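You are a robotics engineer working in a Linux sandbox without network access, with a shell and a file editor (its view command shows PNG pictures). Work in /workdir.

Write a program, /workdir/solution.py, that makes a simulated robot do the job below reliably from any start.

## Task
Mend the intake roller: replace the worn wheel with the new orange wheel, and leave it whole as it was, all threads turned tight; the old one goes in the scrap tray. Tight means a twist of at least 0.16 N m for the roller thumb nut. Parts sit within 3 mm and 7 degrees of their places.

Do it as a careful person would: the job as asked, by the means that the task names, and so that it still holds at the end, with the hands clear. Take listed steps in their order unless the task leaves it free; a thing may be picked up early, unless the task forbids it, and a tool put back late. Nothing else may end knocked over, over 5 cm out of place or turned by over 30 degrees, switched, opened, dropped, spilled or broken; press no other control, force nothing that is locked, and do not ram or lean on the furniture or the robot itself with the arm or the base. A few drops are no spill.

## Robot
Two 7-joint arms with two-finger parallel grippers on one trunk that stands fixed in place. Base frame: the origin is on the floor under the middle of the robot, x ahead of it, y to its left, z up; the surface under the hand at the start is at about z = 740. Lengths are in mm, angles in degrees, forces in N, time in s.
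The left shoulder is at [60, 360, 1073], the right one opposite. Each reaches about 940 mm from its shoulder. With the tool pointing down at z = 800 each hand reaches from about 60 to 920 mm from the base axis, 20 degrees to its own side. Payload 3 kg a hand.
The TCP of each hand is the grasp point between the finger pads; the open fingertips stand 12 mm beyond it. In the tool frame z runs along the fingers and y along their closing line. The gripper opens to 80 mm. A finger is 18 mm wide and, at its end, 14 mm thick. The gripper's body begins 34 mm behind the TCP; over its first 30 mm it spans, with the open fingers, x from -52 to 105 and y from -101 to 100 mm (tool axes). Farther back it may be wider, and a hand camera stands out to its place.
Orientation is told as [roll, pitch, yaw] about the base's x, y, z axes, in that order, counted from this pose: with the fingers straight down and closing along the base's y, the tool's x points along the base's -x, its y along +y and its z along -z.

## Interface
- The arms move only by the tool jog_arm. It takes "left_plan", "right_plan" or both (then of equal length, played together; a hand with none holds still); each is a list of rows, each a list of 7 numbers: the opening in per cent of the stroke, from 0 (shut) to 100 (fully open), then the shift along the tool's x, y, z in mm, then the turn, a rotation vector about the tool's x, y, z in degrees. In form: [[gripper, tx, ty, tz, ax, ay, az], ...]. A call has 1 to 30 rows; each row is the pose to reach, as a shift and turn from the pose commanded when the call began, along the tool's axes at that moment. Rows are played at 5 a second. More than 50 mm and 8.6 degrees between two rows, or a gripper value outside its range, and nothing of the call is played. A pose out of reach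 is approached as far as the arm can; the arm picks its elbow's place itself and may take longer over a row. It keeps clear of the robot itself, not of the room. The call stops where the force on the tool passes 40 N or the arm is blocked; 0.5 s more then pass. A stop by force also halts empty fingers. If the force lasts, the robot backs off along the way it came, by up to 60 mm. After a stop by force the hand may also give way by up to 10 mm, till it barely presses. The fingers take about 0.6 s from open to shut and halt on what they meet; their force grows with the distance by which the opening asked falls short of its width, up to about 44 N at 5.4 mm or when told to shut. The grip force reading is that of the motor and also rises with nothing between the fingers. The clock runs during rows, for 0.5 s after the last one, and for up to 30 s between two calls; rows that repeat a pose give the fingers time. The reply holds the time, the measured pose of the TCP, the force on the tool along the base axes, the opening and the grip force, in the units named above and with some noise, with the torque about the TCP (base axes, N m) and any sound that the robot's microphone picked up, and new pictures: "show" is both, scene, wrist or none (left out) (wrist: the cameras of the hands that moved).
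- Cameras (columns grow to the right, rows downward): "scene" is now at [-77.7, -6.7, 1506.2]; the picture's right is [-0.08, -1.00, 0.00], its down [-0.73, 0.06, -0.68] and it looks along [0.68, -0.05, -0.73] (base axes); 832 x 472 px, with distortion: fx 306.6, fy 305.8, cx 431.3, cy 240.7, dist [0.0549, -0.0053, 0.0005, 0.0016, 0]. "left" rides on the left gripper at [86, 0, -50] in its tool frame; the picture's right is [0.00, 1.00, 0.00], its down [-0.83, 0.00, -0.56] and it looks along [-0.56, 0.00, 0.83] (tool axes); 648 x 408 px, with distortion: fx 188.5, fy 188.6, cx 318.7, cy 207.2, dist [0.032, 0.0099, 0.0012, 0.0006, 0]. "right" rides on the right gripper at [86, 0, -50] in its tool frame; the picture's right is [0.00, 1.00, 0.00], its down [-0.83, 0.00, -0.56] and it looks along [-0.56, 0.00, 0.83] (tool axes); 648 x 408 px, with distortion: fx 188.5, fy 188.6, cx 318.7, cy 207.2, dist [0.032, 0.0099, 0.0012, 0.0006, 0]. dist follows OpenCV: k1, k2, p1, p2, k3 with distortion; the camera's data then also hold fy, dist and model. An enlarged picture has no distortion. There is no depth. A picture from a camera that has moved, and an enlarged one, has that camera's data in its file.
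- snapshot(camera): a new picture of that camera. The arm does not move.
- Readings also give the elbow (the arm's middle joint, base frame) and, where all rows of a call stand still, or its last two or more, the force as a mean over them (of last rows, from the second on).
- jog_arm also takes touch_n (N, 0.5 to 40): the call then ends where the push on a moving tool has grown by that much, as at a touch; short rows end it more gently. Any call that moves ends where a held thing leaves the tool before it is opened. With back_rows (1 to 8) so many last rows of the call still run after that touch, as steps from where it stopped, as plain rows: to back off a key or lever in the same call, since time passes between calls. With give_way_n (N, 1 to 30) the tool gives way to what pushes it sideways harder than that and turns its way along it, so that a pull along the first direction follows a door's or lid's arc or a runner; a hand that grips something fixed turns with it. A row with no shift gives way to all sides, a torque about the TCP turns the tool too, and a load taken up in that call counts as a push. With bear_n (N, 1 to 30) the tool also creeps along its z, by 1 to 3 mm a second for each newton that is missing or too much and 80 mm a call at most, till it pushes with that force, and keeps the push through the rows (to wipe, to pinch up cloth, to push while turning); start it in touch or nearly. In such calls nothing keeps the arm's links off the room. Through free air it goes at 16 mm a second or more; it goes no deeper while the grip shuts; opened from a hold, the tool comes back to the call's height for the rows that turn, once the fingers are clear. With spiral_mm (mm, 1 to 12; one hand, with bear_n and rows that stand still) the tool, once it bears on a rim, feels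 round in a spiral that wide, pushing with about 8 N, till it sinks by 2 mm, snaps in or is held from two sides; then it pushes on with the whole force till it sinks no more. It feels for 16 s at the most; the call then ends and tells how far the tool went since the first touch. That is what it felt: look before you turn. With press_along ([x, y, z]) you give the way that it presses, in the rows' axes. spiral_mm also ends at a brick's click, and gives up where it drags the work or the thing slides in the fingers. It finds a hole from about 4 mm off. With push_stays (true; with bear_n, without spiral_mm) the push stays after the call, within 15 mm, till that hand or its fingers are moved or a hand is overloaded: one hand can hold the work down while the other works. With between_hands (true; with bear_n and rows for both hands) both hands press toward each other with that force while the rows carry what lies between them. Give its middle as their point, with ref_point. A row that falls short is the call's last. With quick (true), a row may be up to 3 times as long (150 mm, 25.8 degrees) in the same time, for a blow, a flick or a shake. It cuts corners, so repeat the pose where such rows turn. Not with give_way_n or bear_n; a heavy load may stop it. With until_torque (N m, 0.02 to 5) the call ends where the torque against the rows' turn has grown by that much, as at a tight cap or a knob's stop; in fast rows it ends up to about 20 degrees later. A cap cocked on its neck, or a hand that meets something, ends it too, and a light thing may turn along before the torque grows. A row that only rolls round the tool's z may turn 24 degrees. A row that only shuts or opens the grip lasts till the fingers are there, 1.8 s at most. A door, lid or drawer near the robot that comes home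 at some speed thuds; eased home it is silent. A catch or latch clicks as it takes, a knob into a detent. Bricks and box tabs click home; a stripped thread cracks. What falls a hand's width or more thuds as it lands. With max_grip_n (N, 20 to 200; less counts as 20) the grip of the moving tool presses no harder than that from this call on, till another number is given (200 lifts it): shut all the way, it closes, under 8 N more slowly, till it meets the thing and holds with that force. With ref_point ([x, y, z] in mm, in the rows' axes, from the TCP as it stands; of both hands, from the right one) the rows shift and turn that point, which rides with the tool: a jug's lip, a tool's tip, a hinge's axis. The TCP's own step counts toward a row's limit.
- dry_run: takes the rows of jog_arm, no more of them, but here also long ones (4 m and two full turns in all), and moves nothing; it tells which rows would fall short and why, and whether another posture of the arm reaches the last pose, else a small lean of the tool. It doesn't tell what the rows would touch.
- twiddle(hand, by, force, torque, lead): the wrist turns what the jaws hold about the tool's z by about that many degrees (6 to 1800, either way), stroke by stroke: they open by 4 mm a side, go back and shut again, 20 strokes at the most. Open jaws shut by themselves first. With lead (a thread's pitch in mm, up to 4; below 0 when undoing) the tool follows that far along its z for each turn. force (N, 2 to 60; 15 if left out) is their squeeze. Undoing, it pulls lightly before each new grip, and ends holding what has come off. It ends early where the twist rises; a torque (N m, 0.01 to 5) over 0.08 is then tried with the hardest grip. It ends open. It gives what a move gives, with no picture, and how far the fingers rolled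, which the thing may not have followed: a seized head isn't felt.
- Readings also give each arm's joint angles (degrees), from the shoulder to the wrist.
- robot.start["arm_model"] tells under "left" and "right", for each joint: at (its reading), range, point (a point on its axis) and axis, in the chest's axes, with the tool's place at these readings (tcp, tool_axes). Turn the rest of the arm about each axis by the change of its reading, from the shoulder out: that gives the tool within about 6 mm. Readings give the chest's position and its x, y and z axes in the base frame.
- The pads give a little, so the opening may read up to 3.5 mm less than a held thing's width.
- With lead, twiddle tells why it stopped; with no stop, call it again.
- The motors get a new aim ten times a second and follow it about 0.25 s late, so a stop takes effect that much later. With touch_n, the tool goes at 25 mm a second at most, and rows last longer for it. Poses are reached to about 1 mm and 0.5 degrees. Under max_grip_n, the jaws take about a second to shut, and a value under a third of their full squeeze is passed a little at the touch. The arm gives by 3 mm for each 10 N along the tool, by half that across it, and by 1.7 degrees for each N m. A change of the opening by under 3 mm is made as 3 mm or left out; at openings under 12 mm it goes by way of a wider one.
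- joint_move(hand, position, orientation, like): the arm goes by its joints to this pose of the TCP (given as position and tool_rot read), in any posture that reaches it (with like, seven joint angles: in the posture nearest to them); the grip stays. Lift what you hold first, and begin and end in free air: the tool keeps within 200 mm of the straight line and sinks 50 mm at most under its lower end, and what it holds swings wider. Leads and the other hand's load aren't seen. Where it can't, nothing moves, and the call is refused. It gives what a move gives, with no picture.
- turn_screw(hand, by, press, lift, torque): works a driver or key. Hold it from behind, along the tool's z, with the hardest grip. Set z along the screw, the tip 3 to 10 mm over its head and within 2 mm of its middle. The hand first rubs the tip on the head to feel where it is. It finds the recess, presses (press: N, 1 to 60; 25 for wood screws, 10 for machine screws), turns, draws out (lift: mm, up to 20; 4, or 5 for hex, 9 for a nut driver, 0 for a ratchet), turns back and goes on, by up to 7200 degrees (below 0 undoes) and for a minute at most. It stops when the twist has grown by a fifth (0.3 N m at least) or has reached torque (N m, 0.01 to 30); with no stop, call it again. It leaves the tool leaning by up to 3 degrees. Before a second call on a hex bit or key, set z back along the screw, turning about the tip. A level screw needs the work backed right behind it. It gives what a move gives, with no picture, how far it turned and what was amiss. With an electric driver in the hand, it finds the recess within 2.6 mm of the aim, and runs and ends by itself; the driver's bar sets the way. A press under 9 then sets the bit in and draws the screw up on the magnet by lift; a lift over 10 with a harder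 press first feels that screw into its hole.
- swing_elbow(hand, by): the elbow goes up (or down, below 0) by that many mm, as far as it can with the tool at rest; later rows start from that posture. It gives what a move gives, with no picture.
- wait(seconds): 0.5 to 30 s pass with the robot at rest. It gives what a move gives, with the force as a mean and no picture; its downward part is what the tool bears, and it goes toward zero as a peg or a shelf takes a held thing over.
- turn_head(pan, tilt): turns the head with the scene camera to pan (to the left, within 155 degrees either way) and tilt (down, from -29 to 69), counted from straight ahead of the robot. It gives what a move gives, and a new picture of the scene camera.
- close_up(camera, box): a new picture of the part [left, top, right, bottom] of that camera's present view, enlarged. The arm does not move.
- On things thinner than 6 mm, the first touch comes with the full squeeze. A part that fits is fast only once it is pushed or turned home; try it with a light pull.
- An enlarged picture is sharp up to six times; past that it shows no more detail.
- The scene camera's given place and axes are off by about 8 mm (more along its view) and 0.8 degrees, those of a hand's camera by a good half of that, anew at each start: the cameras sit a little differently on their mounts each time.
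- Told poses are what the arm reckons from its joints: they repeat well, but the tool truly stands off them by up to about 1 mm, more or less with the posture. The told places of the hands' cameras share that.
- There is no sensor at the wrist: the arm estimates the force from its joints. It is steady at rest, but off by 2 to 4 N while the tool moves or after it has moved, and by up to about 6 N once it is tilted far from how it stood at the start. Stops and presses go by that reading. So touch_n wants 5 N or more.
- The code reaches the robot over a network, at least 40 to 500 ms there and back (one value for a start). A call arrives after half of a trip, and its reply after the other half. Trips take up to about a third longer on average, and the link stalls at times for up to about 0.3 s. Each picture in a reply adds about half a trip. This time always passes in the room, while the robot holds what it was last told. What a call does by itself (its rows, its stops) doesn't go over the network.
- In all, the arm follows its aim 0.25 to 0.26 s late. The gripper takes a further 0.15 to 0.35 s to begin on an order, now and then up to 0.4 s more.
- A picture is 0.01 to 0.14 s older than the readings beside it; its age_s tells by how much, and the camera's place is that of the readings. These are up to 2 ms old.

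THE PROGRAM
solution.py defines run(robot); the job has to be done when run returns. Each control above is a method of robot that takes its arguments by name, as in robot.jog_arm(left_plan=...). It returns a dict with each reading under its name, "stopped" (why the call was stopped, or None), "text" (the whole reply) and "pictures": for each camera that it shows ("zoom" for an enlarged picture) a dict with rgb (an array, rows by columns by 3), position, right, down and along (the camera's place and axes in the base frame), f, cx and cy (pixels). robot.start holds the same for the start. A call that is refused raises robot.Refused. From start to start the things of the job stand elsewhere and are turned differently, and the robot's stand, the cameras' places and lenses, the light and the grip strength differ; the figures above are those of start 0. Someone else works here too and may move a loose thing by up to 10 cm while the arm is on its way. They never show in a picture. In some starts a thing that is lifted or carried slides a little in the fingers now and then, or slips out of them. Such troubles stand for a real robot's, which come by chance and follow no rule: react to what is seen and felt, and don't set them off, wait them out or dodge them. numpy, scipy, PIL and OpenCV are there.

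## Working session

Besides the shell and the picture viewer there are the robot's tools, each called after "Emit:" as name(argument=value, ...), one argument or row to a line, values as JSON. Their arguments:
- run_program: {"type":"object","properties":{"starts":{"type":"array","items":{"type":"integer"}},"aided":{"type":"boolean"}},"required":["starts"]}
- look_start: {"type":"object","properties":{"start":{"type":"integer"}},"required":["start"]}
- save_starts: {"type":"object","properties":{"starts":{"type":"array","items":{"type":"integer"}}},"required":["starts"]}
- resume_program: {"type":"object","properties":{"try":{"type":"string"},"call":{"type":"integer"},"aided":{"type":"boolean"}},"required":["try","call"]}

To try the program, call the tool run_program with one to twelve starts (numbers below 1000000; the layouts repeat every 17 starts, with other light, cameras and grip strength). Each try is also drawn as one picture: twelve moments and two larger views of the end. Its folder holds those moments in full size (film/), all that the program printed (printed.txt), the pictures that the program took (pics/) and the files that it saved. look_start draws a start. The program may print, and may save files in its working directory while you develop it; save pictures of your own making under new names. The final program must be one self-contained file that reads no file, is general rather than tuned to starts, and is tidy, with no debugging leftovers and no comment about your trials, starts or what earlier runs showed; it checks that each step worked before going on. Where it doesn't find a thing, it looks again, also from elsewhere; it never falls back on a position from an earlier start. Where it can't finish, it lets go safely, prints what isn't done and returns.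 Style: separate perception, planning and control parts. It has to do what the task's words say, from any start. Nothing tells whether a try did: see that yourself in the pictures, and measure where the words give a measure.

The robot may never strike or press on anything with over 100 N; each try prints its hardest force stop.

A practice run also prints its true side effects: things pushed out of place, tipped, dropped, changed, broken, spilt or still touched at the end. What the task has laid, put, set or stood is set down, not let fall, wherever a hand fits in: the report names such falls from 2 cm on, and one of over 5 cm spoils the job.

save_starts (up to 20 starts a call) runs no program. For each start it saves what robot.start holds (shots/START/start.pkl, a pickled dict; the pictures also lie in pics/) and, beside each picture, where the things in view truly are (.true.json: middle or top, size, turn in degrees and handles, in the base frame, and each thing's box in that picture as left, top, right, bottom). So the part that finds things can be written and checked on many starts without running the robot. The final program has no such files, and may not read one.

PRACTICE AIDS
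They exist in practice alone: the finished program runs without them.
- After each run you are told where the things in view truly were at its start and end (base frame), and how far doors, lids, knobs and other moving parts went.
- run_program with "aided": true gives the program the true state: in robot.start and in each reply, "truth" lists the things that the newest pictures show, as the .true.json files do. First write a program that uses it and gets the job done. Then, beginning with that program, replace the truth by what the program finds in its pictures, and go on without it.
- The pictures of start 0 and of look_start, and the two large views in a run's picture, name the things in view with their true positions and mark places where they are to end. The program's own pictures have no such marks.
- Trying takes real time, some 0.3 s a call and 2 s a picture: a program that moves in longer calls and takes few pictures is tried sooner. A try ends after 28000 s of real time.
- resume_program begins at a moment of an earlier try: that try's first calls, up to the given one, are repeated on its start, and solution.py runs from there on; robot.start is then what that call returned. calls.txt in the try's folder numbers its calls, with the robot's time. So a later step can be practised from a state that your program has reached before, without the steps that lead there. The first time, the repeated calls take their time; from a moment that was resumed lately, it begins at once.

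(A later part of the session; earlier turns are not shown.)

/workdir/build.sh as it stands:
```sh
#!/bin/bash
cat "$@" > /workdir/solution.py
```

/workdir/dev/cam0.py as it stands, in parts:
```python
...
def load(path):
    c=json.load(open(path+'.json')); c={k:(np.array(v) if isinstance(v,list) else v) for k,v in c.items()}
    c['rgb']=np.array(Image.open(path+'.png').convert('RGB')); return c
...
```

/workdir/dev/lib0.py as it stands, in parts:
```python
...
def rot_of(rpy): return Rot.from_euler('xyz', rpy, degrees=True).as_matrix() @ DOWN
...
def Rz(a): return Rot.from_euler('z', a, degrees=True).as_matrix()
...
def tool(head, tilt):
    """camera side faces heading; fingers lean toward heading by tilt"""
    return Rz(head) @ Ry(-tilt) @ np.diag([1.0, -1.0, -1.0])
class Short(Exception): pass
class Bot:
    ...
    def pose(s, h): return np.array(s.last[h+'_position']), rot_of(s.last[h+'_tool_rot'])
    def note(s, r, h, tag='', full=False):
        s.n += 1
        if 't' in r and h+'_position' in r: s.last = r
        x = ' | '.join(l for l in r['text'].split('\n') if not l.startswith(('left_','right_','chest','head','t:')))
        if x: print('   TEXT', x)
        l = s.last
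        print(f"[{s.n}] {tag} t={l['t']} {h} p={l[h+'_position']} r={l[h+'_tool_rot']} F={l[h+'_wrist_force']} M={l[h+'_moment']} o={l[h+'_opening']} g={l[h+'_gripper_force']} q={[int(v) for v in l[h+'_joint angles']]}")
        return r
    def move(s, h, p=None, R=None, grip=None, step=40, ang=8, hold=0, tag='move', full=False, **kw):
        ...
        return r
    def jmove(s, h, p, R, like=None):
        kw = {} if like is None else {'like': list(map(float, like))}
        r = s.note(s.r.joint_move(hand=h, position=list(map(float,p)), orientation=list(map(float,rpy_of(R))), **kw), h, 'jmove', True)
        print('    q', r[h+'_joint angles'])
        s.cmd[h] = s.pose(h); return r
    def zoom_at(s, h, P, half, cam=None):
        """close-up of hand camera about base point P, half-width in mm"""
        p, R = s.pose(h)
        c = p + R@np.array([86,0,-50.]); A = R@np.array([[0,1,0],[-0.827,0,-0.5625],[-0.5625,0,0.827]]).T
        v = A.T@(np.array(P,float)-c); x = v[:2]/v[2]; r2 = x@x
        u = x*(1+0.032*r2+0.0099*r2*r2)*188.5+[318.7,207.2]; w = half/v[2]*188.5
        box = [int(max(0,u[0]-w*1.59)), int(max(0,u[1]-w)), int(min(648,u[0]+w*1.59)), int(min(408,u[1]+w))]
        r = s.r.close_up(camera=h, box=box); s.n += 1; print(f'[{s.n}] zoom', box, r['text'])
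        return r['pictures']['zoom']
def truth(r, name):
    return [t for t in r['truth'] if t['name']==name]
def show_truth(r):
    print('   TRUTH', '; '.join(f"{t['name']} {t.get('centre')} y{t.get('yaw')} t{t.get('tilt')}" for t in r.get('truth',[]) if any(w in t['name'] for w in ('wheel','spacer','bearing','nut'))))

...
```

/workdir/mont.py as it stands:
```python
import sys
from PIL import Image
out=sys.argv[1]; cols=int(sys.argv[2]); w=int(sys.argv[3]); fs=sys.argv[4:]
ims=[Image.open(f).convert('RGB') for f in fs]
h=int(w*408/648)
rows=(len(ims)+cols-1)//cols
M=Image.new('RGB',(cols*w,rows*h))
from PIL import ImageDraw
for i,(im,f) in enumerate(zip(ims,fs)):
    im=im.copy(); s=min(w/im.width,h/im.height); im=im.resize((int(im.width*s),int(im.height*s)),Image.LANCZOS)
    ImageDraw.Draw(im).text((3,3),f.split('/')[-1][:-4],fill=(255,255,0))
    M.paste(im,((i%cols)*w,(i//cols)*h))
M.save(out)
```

View /workdir/view/m.png

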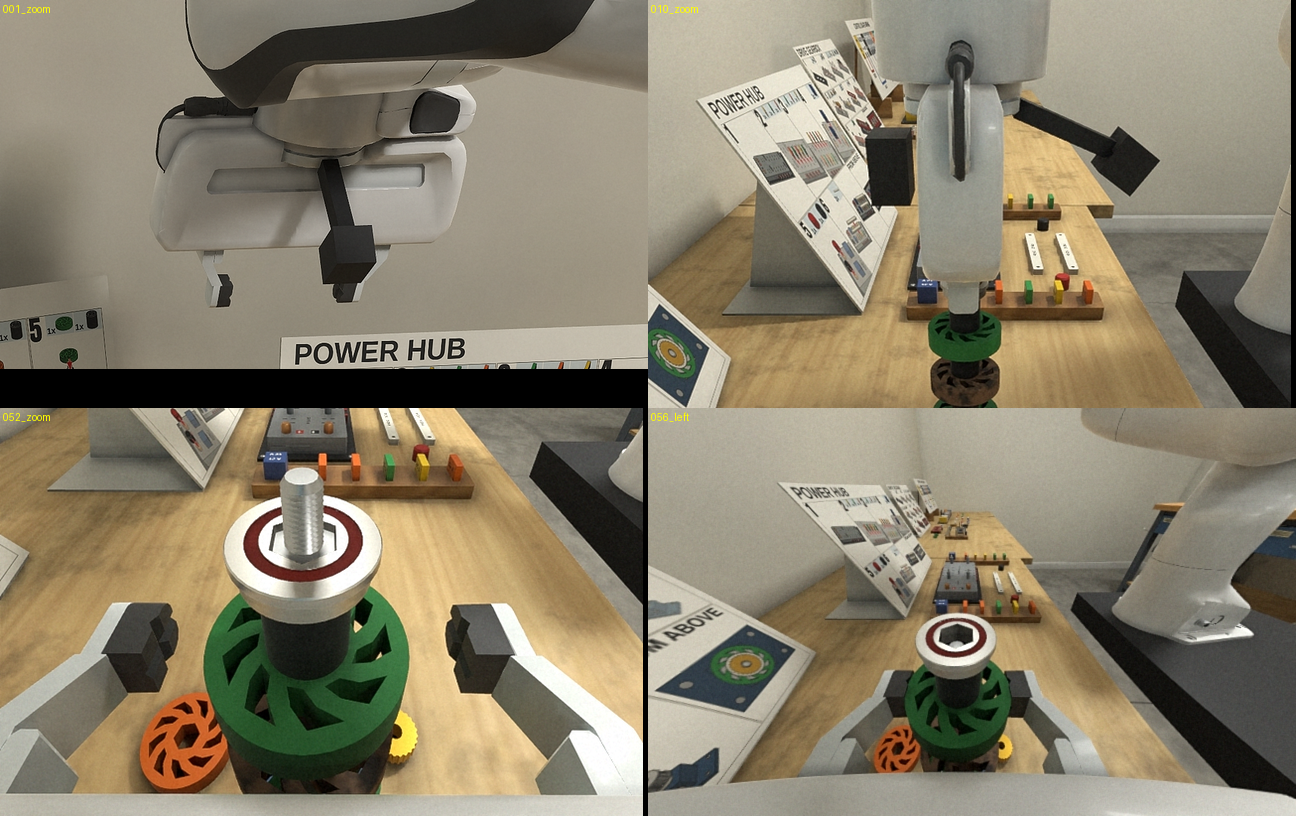

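```bash
cd /workdir; cat > dev/kin0.py <<'E'
def _rot(axis, deg):
    a=np.radians(deg); K=np.array([[0,-axis[2],axis[1]],[axis[2],0,-axis[0]],[-axis[1],axis[0],0]])
    return np.eye(3)+np.sin(a)*K+(1-np.cos(a))*K@K
class Kin:
    def __init__(s, m, chest):
        s.at=np.array(m['at']); s.lim=np.array(m['range']); s.pt=np.array(m['point'])+chest; s.ax=np.array(m['axis']); s.ax/=np.linalg.norm(s.ax,axis=1)[:,None]
        s.tcp=np.array(m['tcp'])+chest; s.R=np.array(m['tool_axes']).T
    def fk(s,q):
        R=np.eye(3); t=np.zeros(3); P=[];A=[]
        for i in range(7):
            P.append(R@s.pt[i]+t); A.append(R@s.ax[i])
            Q=_rot(s.ax[i],q[i]-s.at[i]); t=t+R@(s.pt[i]-Q@s.pt[i]); R=R@Q
        return R@s.tcp+t, R@s.R, np.array(P), np.array(A)
    def ik(s,p,R,q,it=100):
        q=np.array(q,float); mid=s.lim.mean(1); half=(s.lim[:,1]-s.lim[:,0])/2
        for k in range(it):
            pp,RR,P,A=s.fk(q)
            e=np.r_[p-pp, 200*Rot.from_matrix(R@RR.T).as_rotvec()]
            J=np.vstack([np.cross(A,pp-P).T,200*A.T])
            Ji=J.T@np.linalg.inv(J@J.T+400*np.eye(6))
            g=-((q-mid)/half)**3*0.3*(k<it-15)
            d=np.degrees(Ji@e+(np.eye(7)-Ji@J)@g); d*=min(1,15/np.abs(d).max())
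            q=np.clip(q+d,s.lim[:,0]+3,s.lim[:,1]-3)
        return q,np.linalg.norm(e)
E
python3 - <<'E'
import pickle
exec(open('/workdir/dev/lib0.py').read()); exec(open('/workdir/dev/kin0.py').read())
st=pickle.load(open('/workdir/shots/0/start.pkl','rb'))
k=Kin(st['arm_model']['right'],np.array(st['chest position']))
print(k.fk([-1.2, 6.5, 38.3, 123.0, -4.5, 51.4, -193.9])[:2])
for P in ([505,-30,880],[450,-180,755],[755,20,880]):
  for h in range(-90,181,30):
    best=[]
    for q7 in (-150,-50,50):
        q0=k.at.copy(); q0[6]=q7
        q,e=k.ik(np.array(P,float),tool(h,45),q0)
        if e<1: best.append((np.minimum(q-k.lim[:,0],k.lim[:,1]-q).min(),q))
    if best:
        m,q=max(best,key=lambda x:x[0]); print(P,h,int(m),q.astype(int),k.fk(q)[2][[3,5]].astype(int).tolist())
E
```

```text
(array([ 504.4 ,  -30.15, 1001.99]), array([[ 0.59,  0.8 ,  0.  ],
       [ 0.8 , -0.59,  0.01],
       [ 0.01, -0.01, -1.  ]]))
[505, -30, 880] -90 63 [ 35  35  12  98 -35  86 -26] [[251, -199, 1283], [466, 60, 1082]]
[505, -30, 880] -60 59 [ 34  27  15 114 -53  70 -37] [[225, -220, 1317], [409, 27, 1075]]
[505, -30, 880] -30 46 [ 33  19  12 127 -73  49 -45] [[200, -245, 1344], [384, -33, 1069]]
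[505, -30, 880] 0 40 [  25   15   12  133 -104   29  -46] [[200, -272, 1354], [401, -93, 1069]]
[505, -30, 880] 30 29 [ -34   38   65  134 -134   29  -70] [[287, -426, 1297], [437, -164, 1047]]
[505, -30, 880] 60 40 [ 35  15   2 131 123  17  38] [[193, -260, 1354], [408, -87, 1074]]
[505, -30, 880] 90 42 [ 16  17  14 131  81  34  48] [[216, -291, 1351], [439, -134, 1067]]
[505, -30, 880] 120 52 [ 26  22   0 121  57  57  44] [[238, -273, 1332], [502, -148, 1071]]
[505, -30, 880] 150 67 [ 29  31  -5 105  39  77  34] [[266, -249, 1300], [562, -119, 1077]]
[505, -30, 880] 180 59 [30 39 -1 90 21 91 21] [[287, -227, 1266], [593, -61, 1084]]
[450, -180, 755] -90 47 [ 28  33   8 126 -46  61 -15] [[268, -235, 1291], [425, -93, 961]]
[450, -180, 755] -60 37 [ 32  28   4 136 -71  50 -18] [[246, -234, 1310], [381, -118, 960]]
[450, -180, 755] -30 30 [  37   25   -3  143 -104   39  -14] [[231, -236, 1322], [364, -156, 961]]
[450, -180, 755] 0 19 [   3   25   21  147 -144   42  -17] [[263, -315, 1324], [363, -206, 960]]
[450, -180, 755] 60 28 [  9  24   8 145 131  35   7] [[261, -313, 1325], [397, -247, 963]]
[450, -180, 755] 90 32 [ -5  28  19 141  87  35  17] [[278, -353, 1315], [423, -266, 960]]
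[450, -180, 755] 120 40 [ 10  30   1 133  58  51  20] [[285, -315, 1304], [467, -271, 959]]
[450, -180, 755] 150 50 [ 18  34  -4 123  36  63  15] [[296, -286, 1286], [513, -243, 961]]
[450, -180, 755] 180 58 [ 23  38  -4 115  17  70   6] [[300, -260, 1270], [534, -190, 963]]
[755, 20, 880] -60 26 [ 41  72  -9  36 -35  81 -72] [[311, -151, 1089], [618, 88, 1044]]
[755, 20, 880] -30 47 [ 38  51  -6  76 -53  45 -77] [[297, -179, 1206], [597, 12, 1039]]
[755, 20, 880] 0 52 [ 29  46  -2  86 -72  19 -87] [[311, -221, 1229], [611, -67, 1029]]
[755, 20, 880] 30 37 [   4   52   22   84  -83    4 -116] [[353, -302, 1203], [643, -135, 998]]
[755, 20, 880] 60 35 [35 47 -8 85 79 26 83] [[301, -204, 1227], [609, -57, 1033]]
[755, 20, 880] 90 45 [28 52 -8 73 64 54 73] [[331, -229, 1200], [670, -108, 1044]]
```

```bash
cd /workdir; python3 - <<'E'
s=open('dev/lib0.py').read()
s=s.replace("class Short","""_log=open('log.txt','w')
_print=print
def print(*a): _print(*a,file=_log,flush=True)
class Short""",1)
s=s.replace("('left_','right_','chest','head','t:')","('left_','right_','chest','head','t:','right joints','left joints')")
s=s.replace("print(f'[{s.n}] zoom', box, r['text'])","print(f'[{s.n}] zoom')")
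s=s.replace("""for t in r.get('truth',[]) if any(w in t['name'] for w in ('wheel','spacer','bearing','nut'))))""","""for t in r.get('truth',[]) if any(w in t['name'] for w in names)).replace('roller ','').replace('.0',''))""").replace("def show_truth(r):","def show_truth(r, names=('wheel','spacer','bearing','nut')):")
s=s.replace("        return r['pictures']['zoom']","        s.z=r\n        return r['pictures']['zoom']")
open('dev/lib0.py','w').write(s)
E
cat > dev/e6.py <<'E'
def go(robot):
    b = Bot(robot); b.grip['right']=0; h='right'
    X = np.array([505., -30])
    b.move('left', [505,330,1000])
    V = tool(-60,0); T = tool(-60,45)
    f = np.array([np.cos(np.radians(-60)), np.sin(np.radians(-60))]); l = np.array([-f[1], f[0]])
    spots = [np.array([430.,-180])+l*d for d in (-70,0,70)] + [np.array([500.,-260]), np.array([430,-280.])]
    b.move(h, [*spots[0],1000], V)
    b.move(h, [*spots[0],775])
    b.move(h, [*spots[0],755], step=5, touch_n=6)
    b.move(h, grip=55, hold=1)
    b.move(h, [*spots[0],1020])
    def take(z, w, name):
        b.move(h, [*X,1020], T, grip=min(100,(w+16)/0.8))
        b.zoom_at(h, [*X,z], 30)
        b.move(h, [*X,z], step=15)
        b.move(h, grip=0, max_grip_n=30)
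        b.zoom_at(h, [*X,z-8], 30)
        b.move(h, [*X,985], step=10)
        b.zoom_at(h, [*X,975], 30); show_truth(b.z,[name])
    def park(xy, z, w, name):
        b.move(h, [*X,1020]); b.move(h, [*xy,1020]); b.move(h, [*xy,z+15])
        b.move(h, [*xy,z-3], step=5, touch_n=6)
        b.move(h, grip=min(100,(w+16)/0.8), hold=1)
        b.move(h, [*xy,z+50]); b.zoom_at(h, [*xy,745], 35); show_truth(b.z,[name])
        b.move(h, [*xy,1020])
    take(948.5, 32, 'bearing'); park(spots[1], 756.5, 32, 'bearing')
    take(924, 21, 'spacer'); park(spots[2], 757, 21, 'spacer')
    take(910, 51, 'green'); park(spots[3], 755.5, 51, 'green')
    take(887, 21, 'spacer'); park(spots[4], 757, 21, 'spacer')
    take(872.5, 51, 'worn')
E
./build.sh dev/lib0.py dev/e6.py
```

```text
(no output)
```

Emit:
resume_program(
  try="005_start0",
  call=12,
  aided=true,
)

```text
start 0: the program ran to its end; ended at 330 s after 73 calls; force stops 2, the hardest at 55 N; side effects: rol worn is still touched; picture: runs/009_start0/film.png
truly, at the start (base frame, mm): roller pulley middle [505.0, -30.0, 787.0], turned -90.0 degrees; green wheel middle [505.0, -30.0, 826.0], turned -90.0 degrees; orange wheel middle [581.0, -73.0, 746.0], turned -171.0 degrees; roller spacer middle [505.0, -30.0, 882.0], turned -90.0 degrees; green wheel middle [505.0, -30.0, 901.0], turned -90.0 degrees; roller spacer middle [505.0, -30.0, 920.0], turned -90.0 degrees; roller bearing middle [505.0, -30.0, 937.0], turned -90.0 degrees; roller thumb nut middle [505.0, -30.0, 950.0], turned -90.0 degrees; worn wheel middle [505.0, -30.0, 864.0], turned -90.0 degrees; rol scrap top [583.0, 95.0, 744.0], turned -88.0 degrees; relay middle [559.0, -360.0, 765.0], turned 0.0 degrees;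 orange breaker middle [503.0, -360.0, 764.0], turned 0.0 degrees; orange breaker middle [463.0, -360.0, 764.0], turned 0.0 degrees; green breaker middle [423.0, -360.0, 764.0], turned 0.0 degrees; breaker holder middle [455.0, -360.0, 749.0], turned 0.0 degrees; power hub leaflet middle [744.0, -560.0, 873.0], turned -90.0 degrees
truly, at the end (base frame, mm): roller pulley middle [505.0, -30.0, 787.0], turned -90.0 degrees; roller spacer middle [505.0, -30.0, 807.0], turned -90.0 degrees; green wheel middle [505.0, -30.0, 826.0], turned -90.0 degrees; roller spacer middle [505.0, -30.0, 845.0], turned -90.0 degrees; orange wheel middle [581.0, -73.0, 746.0], turned -171.0 degrees; roller spacer middle [427.0, -283.0, 752.0], turned -90.0 degrees; green wheel middle [499.0, -263.0, 746.0], turned -90.0 degrees; roller spacer middle [508.0, -112.0, 751.0], turned -28.0 degrees; roller bearing middle [430.0, -178.0, 745.0], turned -89.0 degrees; roller thumb nut middle [370.0, -216.0, 747.0], turned -131.0 degrees; worn wheel middle [506.0, -27.0, 976.0], turned -91.0 degrees; rol scrap top [583.0, 95.0, 744.0], turned -88.0 degrees; fuse pack middle [505.0, 275.0, 749.0], turned -4.0 degrees; green spares carton right back ear middle [533.0, 357.0, 741.0], turned to 0.0 degrees (shut 90.0, open 0.0); green spares carton right side middle [450.0, 357.0, 741.0], turned to 0.0 degrees (shut 90.0, open 0.0); scrap tray middle [583.0, 95.0, 754.0], turned -88.0 degrees
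truly, parts that move: green spares carton right back ear turns from 90 (shut) to 0 (open) degrees: 0 at the start, 0 to 0 on the way, 0 at the end; green spares carton right side turns from 90 (shut) to 0 (open) degrees: 0 at the start, 0 to 0 on the way, 0 at the end
```

```bash
cd /workdir; d=$(ls -d runs/* | tail -1); echo $d; sed -e 's/ M=[^]]*]//' -e 's/move t=//' -e 's/ right//' -e 's/, /,/g' $d/log.txt | grep -v zoom | cut -c1-200; python3 mont.py view/m.png 4 420 $d/pics/*_zoom.png
```

```text
runs/009_start0
[1] 232.8 left p=[505.1,329.8,1000.5] r=[17.3,89.6,107.4] F=[0.2,1.6,-3.0] o=80.0 g=0.0 q=[-86,32,65,134,53,79,40]
[2] 236.4 p=[370.2,-215.5,1000.2] r=[-0.1,0.0,120.3] F=[-0.3,0.2,-1.0] o=24.5 g=42.4 q=[-8,-37,34,159,25,55,-114]
[3] 238.6 p=[370.2,-215.7,774.8] r=[-0.1,0.1,120.5] F=[0.4,-1.2,-0.8] o=24.5 g=42.2 q=[-8,16,21,160,-50,7,-58]
   TEXT stopped in row 4 (right hand): the force on the tool changed by as much as was asked; the commanded pose now lies on the row's line,as far along as the tool got
[4] 240.4 p=[370.2,-216.0,756.5] r=[-0.1,0.1,120.4] F=[0.3,0.4,-0.4] o=24.5 g=42.4 q=[-1,20,13,157,-59,5,-50]
[5] 241.8 p=[370.2,-216.1,756.4] r=[-0.1,0.1,120.4] F=[0.5,0.4,0.1] o=44.5 g=0.1 q=[-1,20,13,157,-59,5,-50]
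[6] 244.4 p=[369.7,-214.7,1019.4] r=[0.1,0.3,120.1] F=[-0.6,-0.4,-0.5] o=44.5 g=0.1 q=[-12,-41,37,157,27,60,-116]
[7] 246.2 p=[506.5,-30.8,1020.0] r=[0.7,44.9,119.9] F=[0.1,-2.9,-1.7] o=48.5 g=0.0 q=[-62,-44,100,115,-1,64,-80]
[9] 248.1 p=[506.9,-29.9,948.6] r=[0.4,44.8,120.0] F=[-0.9,-1.2,-0.3] o=48.5 g=0.2 q=[-67,-47,108,117,1,57,-77]
[10] 249.8 p=[505.9,-31.1,948.4] r=[0.2,45.1,119.7] F=[-5.0,-3.5,0.6] o=30.2 g=28.5 q=[-67,-48,108,117,1,57,-77]
[12] 251.4 p=[506.6,-30.4,984.8] r=[0.0,45.1,119.6] F=[0.3,-1.4,-2.9] o=30.2 g=28.8 q=[-64,-45,104,116,0,60,-78]
   TRUTH bearing [506,-29,973] y-90 t0
[14] 252.4 p=[506.9,-30.2,1019.7] r=[0.0,45.0,119.7] F=[0.7,-1.2,-2.5] o=30.2 g=29.1 q=[-62,-43,100,115,-1,63,-80]
[15] 254.1 p=[430.9,-180.3,1019.5] r=[-0.1,45.1,119.6] F=[1.0,-0.7,-1.0] o=30.2 g=28.9 q=[-31,-43,72,148,-4,51,-83]
[16] 256.1 p=[430.7,-179.4,771.7] r=[0.2,44.9,120.0] F=[-0.9,-1.8,0.1] o=30.2 g=28.3 q=[-72,-51,123,146,2,23,-66]
   TEXT stopped in row 4 (right hand): the force on the tool changed by as much as was asked; the commanded pose now lies on the row's line,as far along as the tool got
[17] 257.8 p=[430.5,-180.6,756.1] r=[0.3,45.0,120.0] F=[-1.4,-2.1,-0.4] o=30.2 g=28.7 q=[-74,-52,126,145,2,21,-65]
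[18] 259.2 p=[430.7,-179.7,756.0] r=[0.3,45.0,120.0] F=[-1.0,-1.9,-1.3] o=48.2 g=0.0 q=[-74,-52,126,145,2,22,-65]
[19] 260.2 p=[429.5,-179.7,806.3] r=[0.3,44.8,120.1] F=[-0.8,-1.7,-2.5] o=48.2 g=0.1 q=[-67,-47,117,148,0,26,-67]
   TRUTH bearing [430,-178,745] y-89 t0
[21] 262.3 p=[429.8,-180.1,1020.3] r=[0.3,44.7,120.1] F=[-0.8,-1.0,-0.6] o=48.2 g=0.1 q=[-31,-42,71,148,-5,51,-83]
[22] 263.9 p=[505.1,-29.7,1020.1] r=[-0.1,45.1,119.8] F=[-0.7,-2.2,-1.1] o=37.2 g=0.0 q=[-62,-42,101,115,-3,63,-78]
[24] 266.2 p=[504.8,-29.6,924.4] r=[-0.3,45.0,119.7] F=[0.3,-1.2,-0.3] o=37.2 g=0.0 q=[-69,-48,111,118,0,54,-75]
[25] 268.5 p=[504.7,-29.6,924.6] r=[-0.3,45.0,119.7] F=[0.3,-1.3,-0.2] o=20.5 g=26.0 q=[-69,-48,111,118,0,54,-75]
[27] 270.7 p=[504.7,-29.7,986.0] r=[-0.3,44.9,119.7] F=[-0.7,-2.8,-1.7] o=20.5 g=26.1 q=[-64,-43,104,117,-2,59,-77]
   TRUTH spacer [505,-30,807] y-90 t0; spacer [505,-30,845] y-90 t0; spacer [505,-30,882] y-90 t0; spacer [505,-30,981] y-90 t0
[29] 271.8 p=[504.5,-30.1,1020.6] r=[-0.3,44.9,119.8] F=[-0.9,-2.9,-1.7] o=20.5 g=25.8 q=[-62,-41,101,115,-4,63,-78]
[30] 273.0 p=[490.0,-145.4,1019.9] r=[-0.3,44.9,119.8] F=[-0.1,-0.3,-0.8] o=20.5 g=25.9 q=[-48,-38,83,136,-8,51,-81]
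   TEXT stops so far: 1,the hardest at 40 N | stopped in row 5 (right hand): the force on the tool passed its limit at 40 N (the readings are from after the stop); the commanded pose is now the measur
[31] 274.5 p=[491.0,-144.5,907.1] r=[-0.5,45.4,119.3] F=[0.6,-1.2,-1.6] o=20.5 g=25.8 q=[-64,-42,104,138,-5,39,-74]
   TEXT stops so far: 1,the hardest at 40 N | stopped in row 2 (right hand): the force on the tool changed by as much as was asked; the commanded pose now lies on the row's line,as far along as the to
[32] 275.7 p=[491.2,-144.3,903.5] r=[-2.2,44.3,118.0] F=[-0.2,-2.0,-1.5] o=20.5 g=26.2 q=[-64,-42,104,138,-4,38,-73]
   TEXT heard: thud | stops so far: 1,the hardest at 40 N
[33] 277.4 p=[491.1,-143.9,903.4] r=[-2.4,44.2,117.9] F=[0.2,-1.0,-1.6] o=37.5 g=0.0 q=[-64,-42,104,139,-4,37,-73]
   TEXT stops so far: 2,the hardest at 55 N | stopped in row 2 (right hand): the force on the tool passed its limit at 55 N (the readings are from after the stop); the commanded pose is now the measur
[34] 278.4 p=[493.1,-142.9,899.2] r=[-5.4,41.7,116.0] F=[0.1,-1.9,0.2] o=37.5 g=0.0 q=[-64,-40,104,140,-3,34,-72]
   TRUTH spacer [505,-30,807] y-90 t0; spacer [505,-30,845] y-90 t0; spacer [505,-30,882] y-90 t0; spacer [508,-112,751] y-28 t90
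   TEXT stops so far: 2,the hardest at 55 N
[36] 280.0 p=[491.6,-141.8,1019.6] r=[-4.0,42.8,116.7] F=[0.1,-0.4,-2.4] o=37.5 g=0.1 q=[-47,-37,82,136,-8,49,-79]
   TEXT stops so far: 2,the hardest at 55 N
[37] 281.2 p=[506.2,-26.5,1015.7] r=[1.3,46.3,120.6] F=[0.0,-2.4,-0.3] o=67.5 g=0.0 q=[-64,-42,103,114,-4,64,-78]
   TEXT stops so far: 2,the hardest at 55 N
[39] 283.7 p=[505.6,-29.9,906.2] r=[1.7,46.1,121.0] F=[0.3,-0.7,-1.7] o=67.5 g=0.0 q=[-71,-49,114,117,0,54,-74]
   TEXT stops so far: 2,the hardest at 55 N
[40] 285.2 p=[505.3,-30.1,906.4] r=[1.7,46.1,121.0] F=[0.2,-1.1,-1.6] o=50.2 g=29.5 q=[-71,-49,114,117,0,54,-74]
   TEXT stops so far: 2,the hardest at 55 N
[42] 287.6 p=[506.2,-27.9,981.3] r=[1.7,46.1,121.0] F=[-1.2,-1.3,-2.3] o=50.2 g=29.0 q=[-66,-44,106,115,-3,61,-76]
   TRUTH green wheel [505,-30,826] y-90 t0; green wheel [506,-28,976] y-90 t0; green spares carton back ear [533,357,741] yNone tNone; green spares carton right side [450,357,741] yNone tNone
   TEXT stops so far: 2,the hardest at 55 N
[44] 288.6 p=[506.2,-27.2,1015.7] r=[1.8,46.0,121.1] F=[-0.4,-1.4,-2.4] o=50.2 g=29.2 q=[-64,-41,103,114,-5,64,-78]
   TEXT stops so far: 2,the hardest at 55 N
[45] 290.5 p=[500.0,-257.3,1022.3] r=[1.7,46.0,121.0] F=[-1.3,-1.3,-1.9] o=50.2 g=28.9 q=[-46,-37,72,147,-15,41,-86]
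   TEXT stops so far: 2,the hardest at 55 N
[46] 292.5 p=[499.5,-263.1,772.6] r=[1.7,46.1,121.0] F=[-0.6,-2.4,-1.2] o=50.2 g=29.2 q=[-89,-52,123,144,-12,13,-65]
   TEXT stops so far: 2,the hardest at 55 N
[47] 293.9 p=[499.2,-263.8,755.7] r=[1.6,46.1,120.9] F=[0.4,-1.5,-0.8] o=50.2 g=29.2 q=[-91,-54,125,143,-11,12,-64]
   TEXT stops so far: 2,the hardest at 55 N
[48] 295.3 p=[498.5,-262.8,755.8] r=[1.3,46.0,120.9] F=[-1.6,-0.7,2.2] o=67.2 g=0.0 q=[-91,-54,125,143,-11,12,-64]
   TEXT stops so far: 2,the hardest at 55 N
[49] 296.4 p=[499.1,-262.9,808.0] r=[1.7,45.9,121.0] F=[0.1,-1.2,-2.0] o=67.2 g=0.1 q=[-85,-47,117,146,-14,16,-67]
   TRUTH green wheel [505,-30,826] y-90 t0; green wheel [499,-263,746] y-90 t0
   TEXT stops so far: 2,the hardest at 55 N
[51] 298.4 p=[500.3,-256.4,1022.6] r=[1.6,45.8,121.0] F=[-0.4,-1.1,-2.1] o=67.2 g=0.1 q=[-46,-37,71,147,-16,41,-86]
   TEXT stops so far: 2,the hardest at 55 N
[52] 300.2 p=[506.3,-27.2,1015.7] r=[1.7,46.5,120.6] F=[-0.7,-2.5,-2.3] o=37.5 g=0.0 q=[-64,-41,104,113,-6,65,-77]
   TEXT stops so far: 2,the hardest at 55 N
[54] 302.9 p=[505.7,-29.8,884.8] r=[1.3,46.5,120.5] F=[0.3,-1.5,4.3] o=37.5 g=0.0 q=[-73,-50,117,116,0,53,-72]
   TEXT stops so far: 2,the hardest at 55 N
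[55] 305.0 p=[505.5,-30.5,884.9] r=[1.5,46.1,120.7] F=[-0.3,-2.3,3.6] o=20.5 g=25.2 q=[-73,-50,117,117,0,52,-72]
   TEXT stops so far: 2,the hardest at 55 N
[57] 307.9 p=[506.1,-27.9,980.8] r=[1.7,46.0,120.9] F=[-0.5,-1.4,-1.6] o=20.5 g=26.0 q=[-67,-42,107,115,-4,61,-75]
   TRUTH spacer [505,-30,807] y-90 t0; spacer [505,-30,845] y-90 t0; spacer [506,-27,979] y-90 t1; spacer [508,-112,751] y-28 t90
   TEXT stops so far: 2,the hardest at 55 N
[59] 308.9 p=[505.7,-26.7,1016.5] r=[1.7,46.0,120.9] F=[-1.0,-1.3,-1.9] o=20.5 g=25.8 q=[-64,-40,104,114,-6,65,-77]
   TEXT stops so far: 2,the hardest at 55 N
[60] 310.9 p=[429.9,-276.7,1023.1] r=[1.6,46.0,120.9] F=[-0.2,-1.1,-1.6] o=20.5 g=25.9 q=[-27,-44,58,159,-13,43,-87]
   TEXT stops so far: 2,the hardest at 55 N
[61] 313.0 p=[428.5,-283.0,776.0] r=[1.4,46.2,120.9] F=[0.0,-2.2,-1.6] o=20.5 g=25.9 q=[-80,-49,119,156,-17,9,-57]
   TEXT stops so far: 2,the hardest at 55 N
[62] 314.4 p=[428.9,-284.4,757.9] r=[1.5,46.2,120.9] F=[0.2,-1.5,-1.6] o=20.5 g=25.7 q=[-82,-51,123,155,-17,8,-56]
   TEXT stops so far: 2,the hardest at 55 N
[63] 315.8 p=[428.9,-283.6,757.8] r=[1.5,46.2,120.9] F=[0.1,-2.0,-1.5] o=36.5 g=0.0 q=[-82,-51,123,155,-17,8,-56]
   TEXT stops so far: 2,the hardest at 55 N
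[64] 316.9 p=[428.6,-282.5,810.1] r=[1.5,46.0,121.0] F=[-1.1,-1.0,-0.7] o=36.5 g=0.1 q=[-74,-44,111,158,-19,13,-60]
   TRUTH spacer [505,-30,807] y-90 t0; spacer [505,-30,845] y-90 t0; spacer [427,-283,752] y-90 t0; spacer [508,-112,751] y-28 t90
   TEXT stops so far: 2,the hardest at 55 N
[66] 318.9 p=[430.1,-276.3,1023.4] r=[1.5,45.9,121.0] F=[0.3,-2.6,-1.5] o=36.5 g=0.1 q=[-26,-43,57,159,-14,43,-86]
   TEXT stops so far: 2,the hardest at 55 N
[67] 320.9 p=[506.2,-25.9,1016.1] r=[1.8,46.2,121.0] F=[0.2,-2.1,-0.9] o=66.5 g=0.1 q=[-65,-38,105,113,-8,65,-75]
   TEXT stops so far: 2,the hardest at 55 N
[69] 323.9 p=[505.4,-31.1,868.5] r=[1.5,46.2,120.9] F=[-0.9,-1.0,-0.7] o=66.5 g=0.0 q=[-75,-50,119,117,-1,51,-70]
   TEXT stops so far: 2,the hardest at 55 N
[70] 326.2 p=[505.4,-31.0,868.7] r=[1.5,46.1,120.9] F=[-0.9,-1.0,-1.0] o=50.2 g=26.0 q=[-75,-50,119,117,-1,51,-70]
   TEXT stops so far: 2,the hardest at 55 N
[72] 329.4 p=[505.9,-27.6,981.6] r=[1.5,46.1,121.0] F=[-1.4,-1.2,-1.2] o=50.2 g=25.5 q=[-67,-41,108,115,-7,61,-74]
   TRUTH worn wheel [506,-27,976] y-91 t1
```

View /workdir/view/m.png

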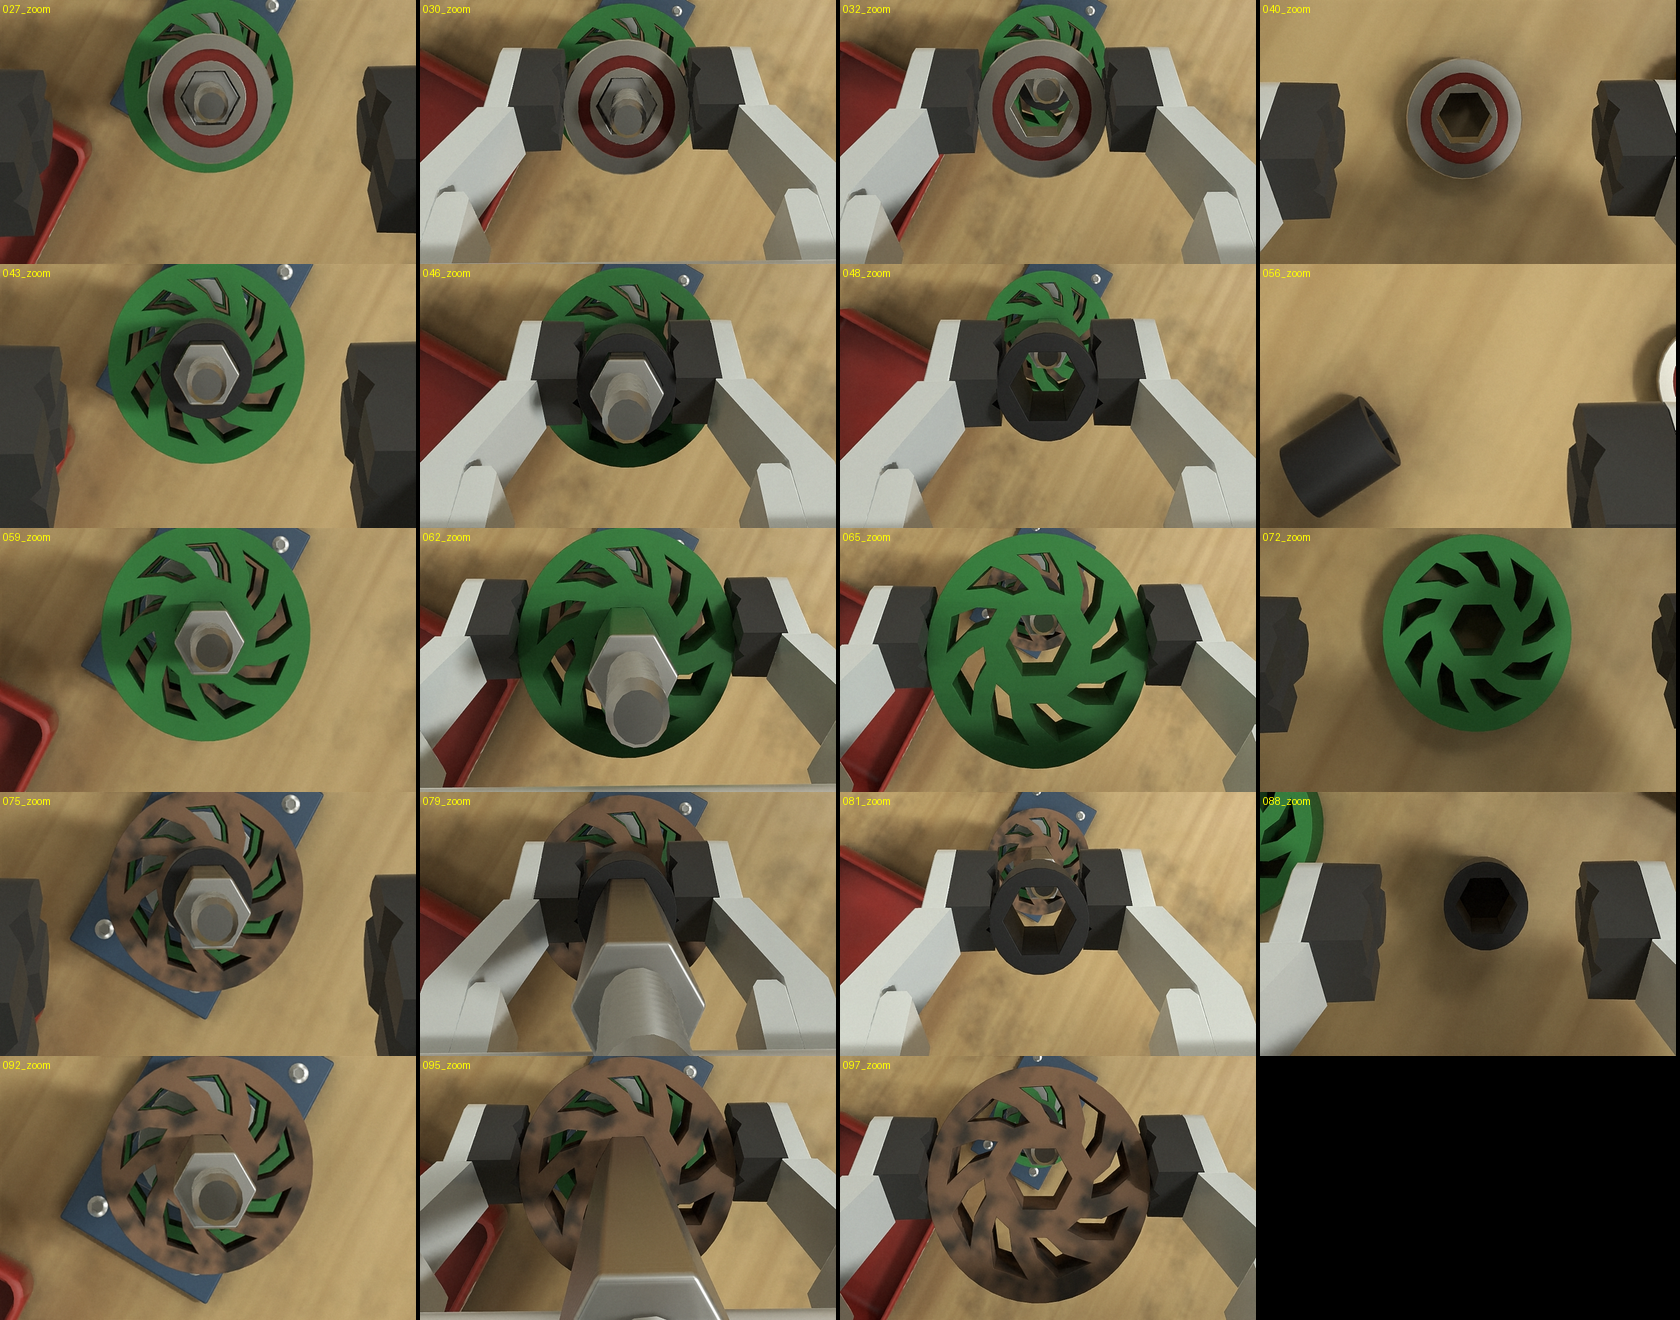

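```bash
cd /workdir; python3 - <<'E'
s=open('dev/lib0.py').read()
s=s.replace("""        if x: print('   TEXT', x)
""","""        x = ' | '.join(l[:150] for l in x.split(' | ') if not l.startswith('stops so far'))
        x = x.replace('the force on the tool changed by as much as was asked; the commanded pose now lies on the row\\'s line, as far along as the tool got','TOUCH')
        if x: print('   TEXT', x)
""")
s=s.replace("""        print(f"[{s.n}] {tag} t=""","""        if not s.quiet: print(f"[{s.n}] {tag} t=""").replace("s.n = 0","s.n = 0; s.quiet=False")
s=s.replace("    def jmove(","""    def servo(s, h, p, R, n=3, tol=0.15):
        p=np.array(p,float); s.move(h,p,R)
        for i in range(n):
            pm,Rm=s.pose(h); e=np.linalg.norm(pm-p); a=np.degrees(Rot.from_matrix(Rm.T@R).magnitude())
            if e<tol and a<0.25: break
            s.cmd[h]=(pm,Rm); s.move(h,p,R)
        pm,Rm=s.pose(h); return pm-p, Rot.from_matrix(Rm@R.T).as_rotvec(degrees=True), i
    def jmove(""")
open('dev/lib0.py','w').write(s)
E
cat > dev/e7.py <<'E'
def go(robot):
    b = Bot(robot); b.grip['right']=0; h='right'; b.quiet=True
    X = np.array([505.4, -31.0]); R0 = rot_of([1.5,46.1,120.9])
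    f = np.array([np.cos(np.radians(-60)), np.sin(np.radians(-60))]); l = np.array([-f[1], f[0]])
    for df,dl,dy in [(0,0,0),(0.6,0,0),(-0.6,0,0),(1.2,0,0),(-1.2,0,0),(0,0.6,0),(0,-0.6,0),(0,1.2,0),(0,-1.2,0),(0,0,3),(0,0,-3),(0,0,6),(0,0,-6),(0,0,10)]:
        xy=X+f*df+l*dl; R=Rz(dy)@R0
        e=b.servo(h,[*xy,957],R)
        r=b.move(h,[*xy,940],step=3,touch_n=8)
        p,Rm=b.pose(h)
        print((df,dl,dy),'servo',e,'-> z',p[2],'dxy',(p[:2]-X)@f,(p[:2]-X)@l,'F',r['right_wrist_force'],r['t'])
        b.move(h,[*xy,957],step=8)
        if dy or df==0:
            z=b.zoom_at(h,[*X,957],28); show_truth(b.z,['worn'])
E
./build.sh dev/lib0.py dev/e7.py
```

```text
(no output)
```

Emit:
resume_program(
  try="009_start0",
  call=85,
  aided=true,
)

```text
start 0: the program ran to its end; ended at 416 s after 94 calls; force stops 2, the hardest at 55 N; side effects: rol worn is still touched; picture: runs/010_start0/film.png
truly, at the start (base frame, mm): roller pulley middle [505.0, -30.0, 787.0], turned -90.0 degrees; green wheel middle [505.0, -30.0, 826.0], turned -90.0 degrees; orange wheel middle [581.0, -73.0, 746.0], turned -171.0 degrees; roller spacer middle [505.0, -30.0, 882.0], turned -90.0 degrees; green wheel middle [505.0, -30.0, 901.0], turned -90.0 degrees; roller spacer middle [505.0, -30.0, 920.0], turned -90.0 degrees; roller bearing middle [505.0, -30.0, 937.0], turned -90.0 degrees; roller thumb nut middle [505.0, -30.0, 950.0], turned -90.0 degrees; worn wheel middle [505.0, -30.0, 864.0], turned -90.0 degrees; rol scrap top [583.0, 95.0, 744.0], turned -88.0 degrees; relay middle [559.0, -360.0, 765.0], turned 0.0 degrees; orange breaker middle [503.0, -360.0, 764.0], turned 0.0 degrees; orange breaker middle [463.0, -360.0,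 764.0], turned 0.0 degrees; green breaker middle [423.0, -360.0, 764.0], turned 0.0 degrees; breaker holder middle [455.0, -360.0, 749.0], turned 0.0 degrees; power hub leaflet middle [744.0, -560.0, 873.0], turned -90.0 degrees
truly, at the end (base frame, mm): roller pulley middle [505.0, -30.0, 787.0], turned -90.0 degrees; roller spacer middle [505.0, -30.0, 807.0], turned -90.0 degrees; green wheel middle [505.0, -30.0, 826.0], turned -90.0 degrees; roller spacer middle [505.0, -30.0, 845.0], turned -90.0 degrees; orange wheel middle [581.0, -73.0, 746.0], turned -171.0 degrees; roller spacer middle [427.0, -283.0, 752.0], turned -90.0 degrees; green wheel middle [499.0, -263.0, 746.0], turned -90.0 degrees; roller spacer middle [508.0, -112.0, 751.0], turned -28.0 degrees; roller bearing middle [430.0, -178.0, 745.0], turned -89.0 degrees; roller thumb nut middle [370.0, -216.0, 747.0], turned -131.0 degrees; worn wheel middle [505.0, -30.0, 951.0], turned -81.0 degrees; rol scrap top [583.0, 95.0, 744.0], turned -88.0 degrees; scrap tray middle [583.0, 95.0, 754.0], turned -88.0 degrees; fuse pack middle [505.0, 275.0, 749.0], turned -4.0 degrees; green spares carton right back ear middle [533.0, 357.0, 741.0], turned to 0.0 degrees (shut 90.0, open 0.0); green spares carton right side middle [450.0, 357.0, 741.0], turned to 0.0 degrees (shut 90.0, open 0.0)
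truly, parts that move: green spares carton right back ear turns from 90 (shut) to 0 (open) degrees: 0 at the start, 0 to 0 on the way, 0 at the end; green spares carton right side turns from 90 (shut) to 0 (open) degrees: 0 at the start, 0 to 0 on the way, 0 at the end
```

```bash
cd /workdir; tail -2 runs/009_start0/calls.txt; d=$(ls -d runs/* | tail -1); echo $d; grep -v zoom $d/log.txt | sed -e 's/array//g' -e 's/  */ /g' | cut -c1-200
```

```text
84 329.4 s jog_arm
85 329.6 s close_up
runs/010_start0
 TEXT stopped in row 5 (right hand): the force on the tool changed by as much as was asked; the commanded pose now lies on the row's line, as far along as t
(0, 0, 0) servo (([0. , 0.5, 0.5]), ([0., 0., 0.]), 2) -> z 949.4 dxy -0.3098076211353152 0.06339745962158606 F [-0.8, -1.5, -1.8] 334.6
 TRUTH worn wheel [505, -31, 952] y-91 t1
 TEXT stopped in row 5 (right hand): the force on the tool changed by as much as was asked; the commanded pose now lies on the row's line, as far along as t
(0.6, 0, 0) servo (([-0.3 , -0.18, -0.2 ]), ([0., 0., 0.]), 2) -> z 949.3 dxy 0.1500000000000057 0.25980762113534145 F [-0.1, -1.6, -1.3] 340.7
(-0.6, 0, 0) servo (([0.5 , 0.18, 0.7 ]), ([0., 0., 0.]), 2) -> z 940.7 dxy -0.48301270189220225 0.16339745962158575 F [-0.7, -2.4, -0.8] 346.7
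(1.2, 0, 0) servo (([ 0.1 , -0.06, 0.1 ]), ([-0.04, 0.06, -0.07]), 2) -> z 940.0 dxy -0.18660254037843943 -0.12320508075687715 F [-1.2, 1.3, -0.5] 353.1
 TEXT stopped in row 5 (right hand): the force on the tool changed by as much as was asked; the commanded pose now lies on the row's line, as far along as t
(-1.2, 0, 0) servo (([ 0.2 , -0.04, -0.6 ]), ([0.09, 0.05, 0.1 ]), 2) -> z 949.2 dxy -0.3464101615137742 0.19999999999999934 F [-0.2, -1.8, -1.6] 359.3
 TEXT stopped in row 5 (right hand): the force on the tool changed by as much as was asked; the commanded pose now lies on the row's line, as far along as t
(0, 0.6, 0) servo (([ 0.18, -0.3 , -0.8 ]), ([ 0.08, 0.45, -0.26]), 2) -> z 949.5 dxy 0.4866025403784509 0.64282032302756 F [0.2, -3.0, -0.7] 365.0
 TRUTH worn wheel [505, -29, 952] y-91 t2
(0, -0.6, 0) servo (([ 0.72, -0.2 , -0.6 ]), ([-0.46, 0.37, -0.18]), 2) -> z 940.6 dxy -0.12320508075687572 0.18660254037846322 F [1.0, 0.6, 1.6] 371.2
 TRUTH worn wheel [505, -30, 951] y-91 t2
 TEXT stopped in row 5 (right hand): the force on the tool changed by as much as was asked; the commanded pose now lies on the row's line, as far along as t
(0, 1.2, 0) servo (([ 0.06, 0.2 , -0.6 ]), ([0.06, 0.28, 0.28]), 2) -> z 949.7 dxy -0.019615242270664277 1.1660254037844393 F [-1.7, -1.6, -1.2] 377.6
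 TRUTH worn wheel [507, -30, 952] y-91 t2
 TEXT stopped in row 5 (right hand): the force on the tool changed by as much as was asked; the commanded pose now lies on the row's line, as far along as t
(0, -1.2, 0) servo (([-0.06, 0.2 , 0.3 ]), ([ 0.06, -0.29, -0.21]), 2) -> z 949.3 dxy -0.18660254037843943 -0.12320508075687715 F [0.6, -1.6, -1.7] 383.6
 TRUTH worn wheel [503, -31, 952] y-91 t1
(0, 0, 3) servo (([0.8, 0.4, 0.3]), ([-0.01, -0.17, 0.34]), 2) -> z 941.4 dxy -0.22320508075687007 0.013397459621585348 F [-1.8, -3.6, 4.1] 389.8
 TRUTH worn wheel [505, -30, 952] y-88 t1
 TEXT stopped in row 5 (right hand): the force on the tool changed by as much as was asked; the commanded pose now lies on the row's line, as far along as t
(0, 0, -3) servo (([ 0.5, -0.6, -0.5]), ([-0.03, 0.06, -0.27]), 2) -> z 949.4 dxy 0.026794919243130006 0.44641016151380464 F [-1.8, -1.9, -0.7] 396.1
 TRUTH worn wheel [505, -30, 952] y-94 t2
 TEXT stopped in row 5 (right hand): the force on the tool changed by as much as was asked; the commanded pose now lies on the row's line, as far along as t
(0, 0, 6) servo (([0.1, 0.1, 0.5]), ([ 0.32, 0.07, -0.16]), 2) -> z 949.4 dxy 0.1500000000000057 0.25980762113534145 F [-0.1, -1.7, -0.5] 402.3
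 TRUTH worn wheel [505, -30, 951] y-85 t2
 TEXT stopped in row 5 (right hand): the force on the tool changed by as much as was asked; the commanded pose now lies on the row's line, as far along as t
(0, 0, -6) servo (([0. , 0.7, 0. ]), ([-0.1 , -0.27, -0.28]), 2) -> z 949.6 dxy -0.33301270189219656 0.42320508075692714 F [-0.4, -2.2, -1.3] 408.6
 TRUTH worn wheel [505, -31, 952] y-98 t2
 TEXT stopped in row 5 (right hand): the force on the tool changed by as much as was asked; the commanded pose now lies on the row's line, as far along as t
(0, 0, 10) servo (([ 0.1, 0.8, -0.1]), ([0.35, 0.21, 0.07]), 2) -> z 949.7 dxy 0.16339745962155497 0.48301270189222 F [0.1, -1.7, 0.4] 415.0
 TRUTH worn wheel [505, -30, 951] y-81 t2
```

```bash
cd /workdir; cat > dev/e8.py <<'E'
def go(robot):
    b = Bot(robot); b.grip['right']=0; h='right'; b.quiet=True
    X = np.array([505.2, -30.4]); R0 = tool(-60,45.5)
    f = np.array([np.cos(np.radians(-60)), np.sin(np.radians(-60))]); l = np.array([-f[1], f[0]])
    b.servo(h,[*X,957],R0,n=2)
    for k in range(4):
        r=robot.wait(seconds=0.5); print('wait',r['right_position'],r['right_tool_rot'],r['right_wrist_force'])
    z=b.zoom_at(h,[*X,957],28); show_truth(b.z,['worn'])
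    def rep(tag,r):
        p,Rm=b.pose(h); b.cmd[h]=(p,Rm)
        print(tag,'-> z',p[2],'dxy',np.array([(p[:2]-X)@f,(p[:2]-X)@l]),'rot',Rot.from_matrix(Rm@R0.T).as_rotvec(degrees=True),'F',r['right_wrist_force'],r['right_moment'],r['t'])
    for mode,df,dl,dy in [('s',0,0,0),('s',0,1.2,0),('s',-1.5,0,2),('s',1,-1,5),('w',0,0,0),('w',0,1,4),('w',-1,0,-6),('w',1,-1,8)]:
        xy=X+f*df+l*dl; R=Rz(dy)@R0
        b.servo(h,[*xy,953],R,n=1); t0=b.last['t']
        dn=[float(v) for v in R.T@[0,0,-1]]
        if mode=='s':
            r=b.note(robot.jog_arm(right_plan=[[0,0,0,0,0,0,0]]*3,bear_n=8,spiral_mm=2,press_along=dn),h)
        else:
            rows=[[0,0,0,0,0,0,0]]*3
            for k in range(24):
                a=10*np.sin(2*np.pi*k/16)*min(1,(k+1)/6); c=0.5*np.array([np.cos(k*1.7),np.sin(k*1.7),0])
                rows.append([0,*map(float,R.T@c),*map(float,R.T@[0,0,a])])
            rows=rows[:11]
            r=b.note(robot.jog_arm(right_plan=rows,bear_n=6,press_along=dn),h)
        rep((mode,df,dl,dy,t0),r)
        p,Rm=b.pose(h)
        b.move(h,[*p[:2],957],step=15)
        z=b.zoom_at(h,[*X,957],28); show_truth(b.z,['worn'])
E
./build.sh dev/lib0.py dev/e8.py; sed -i 's/l\[:150\]/l[:260]/' solution.py
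```

```text
(no output)
```

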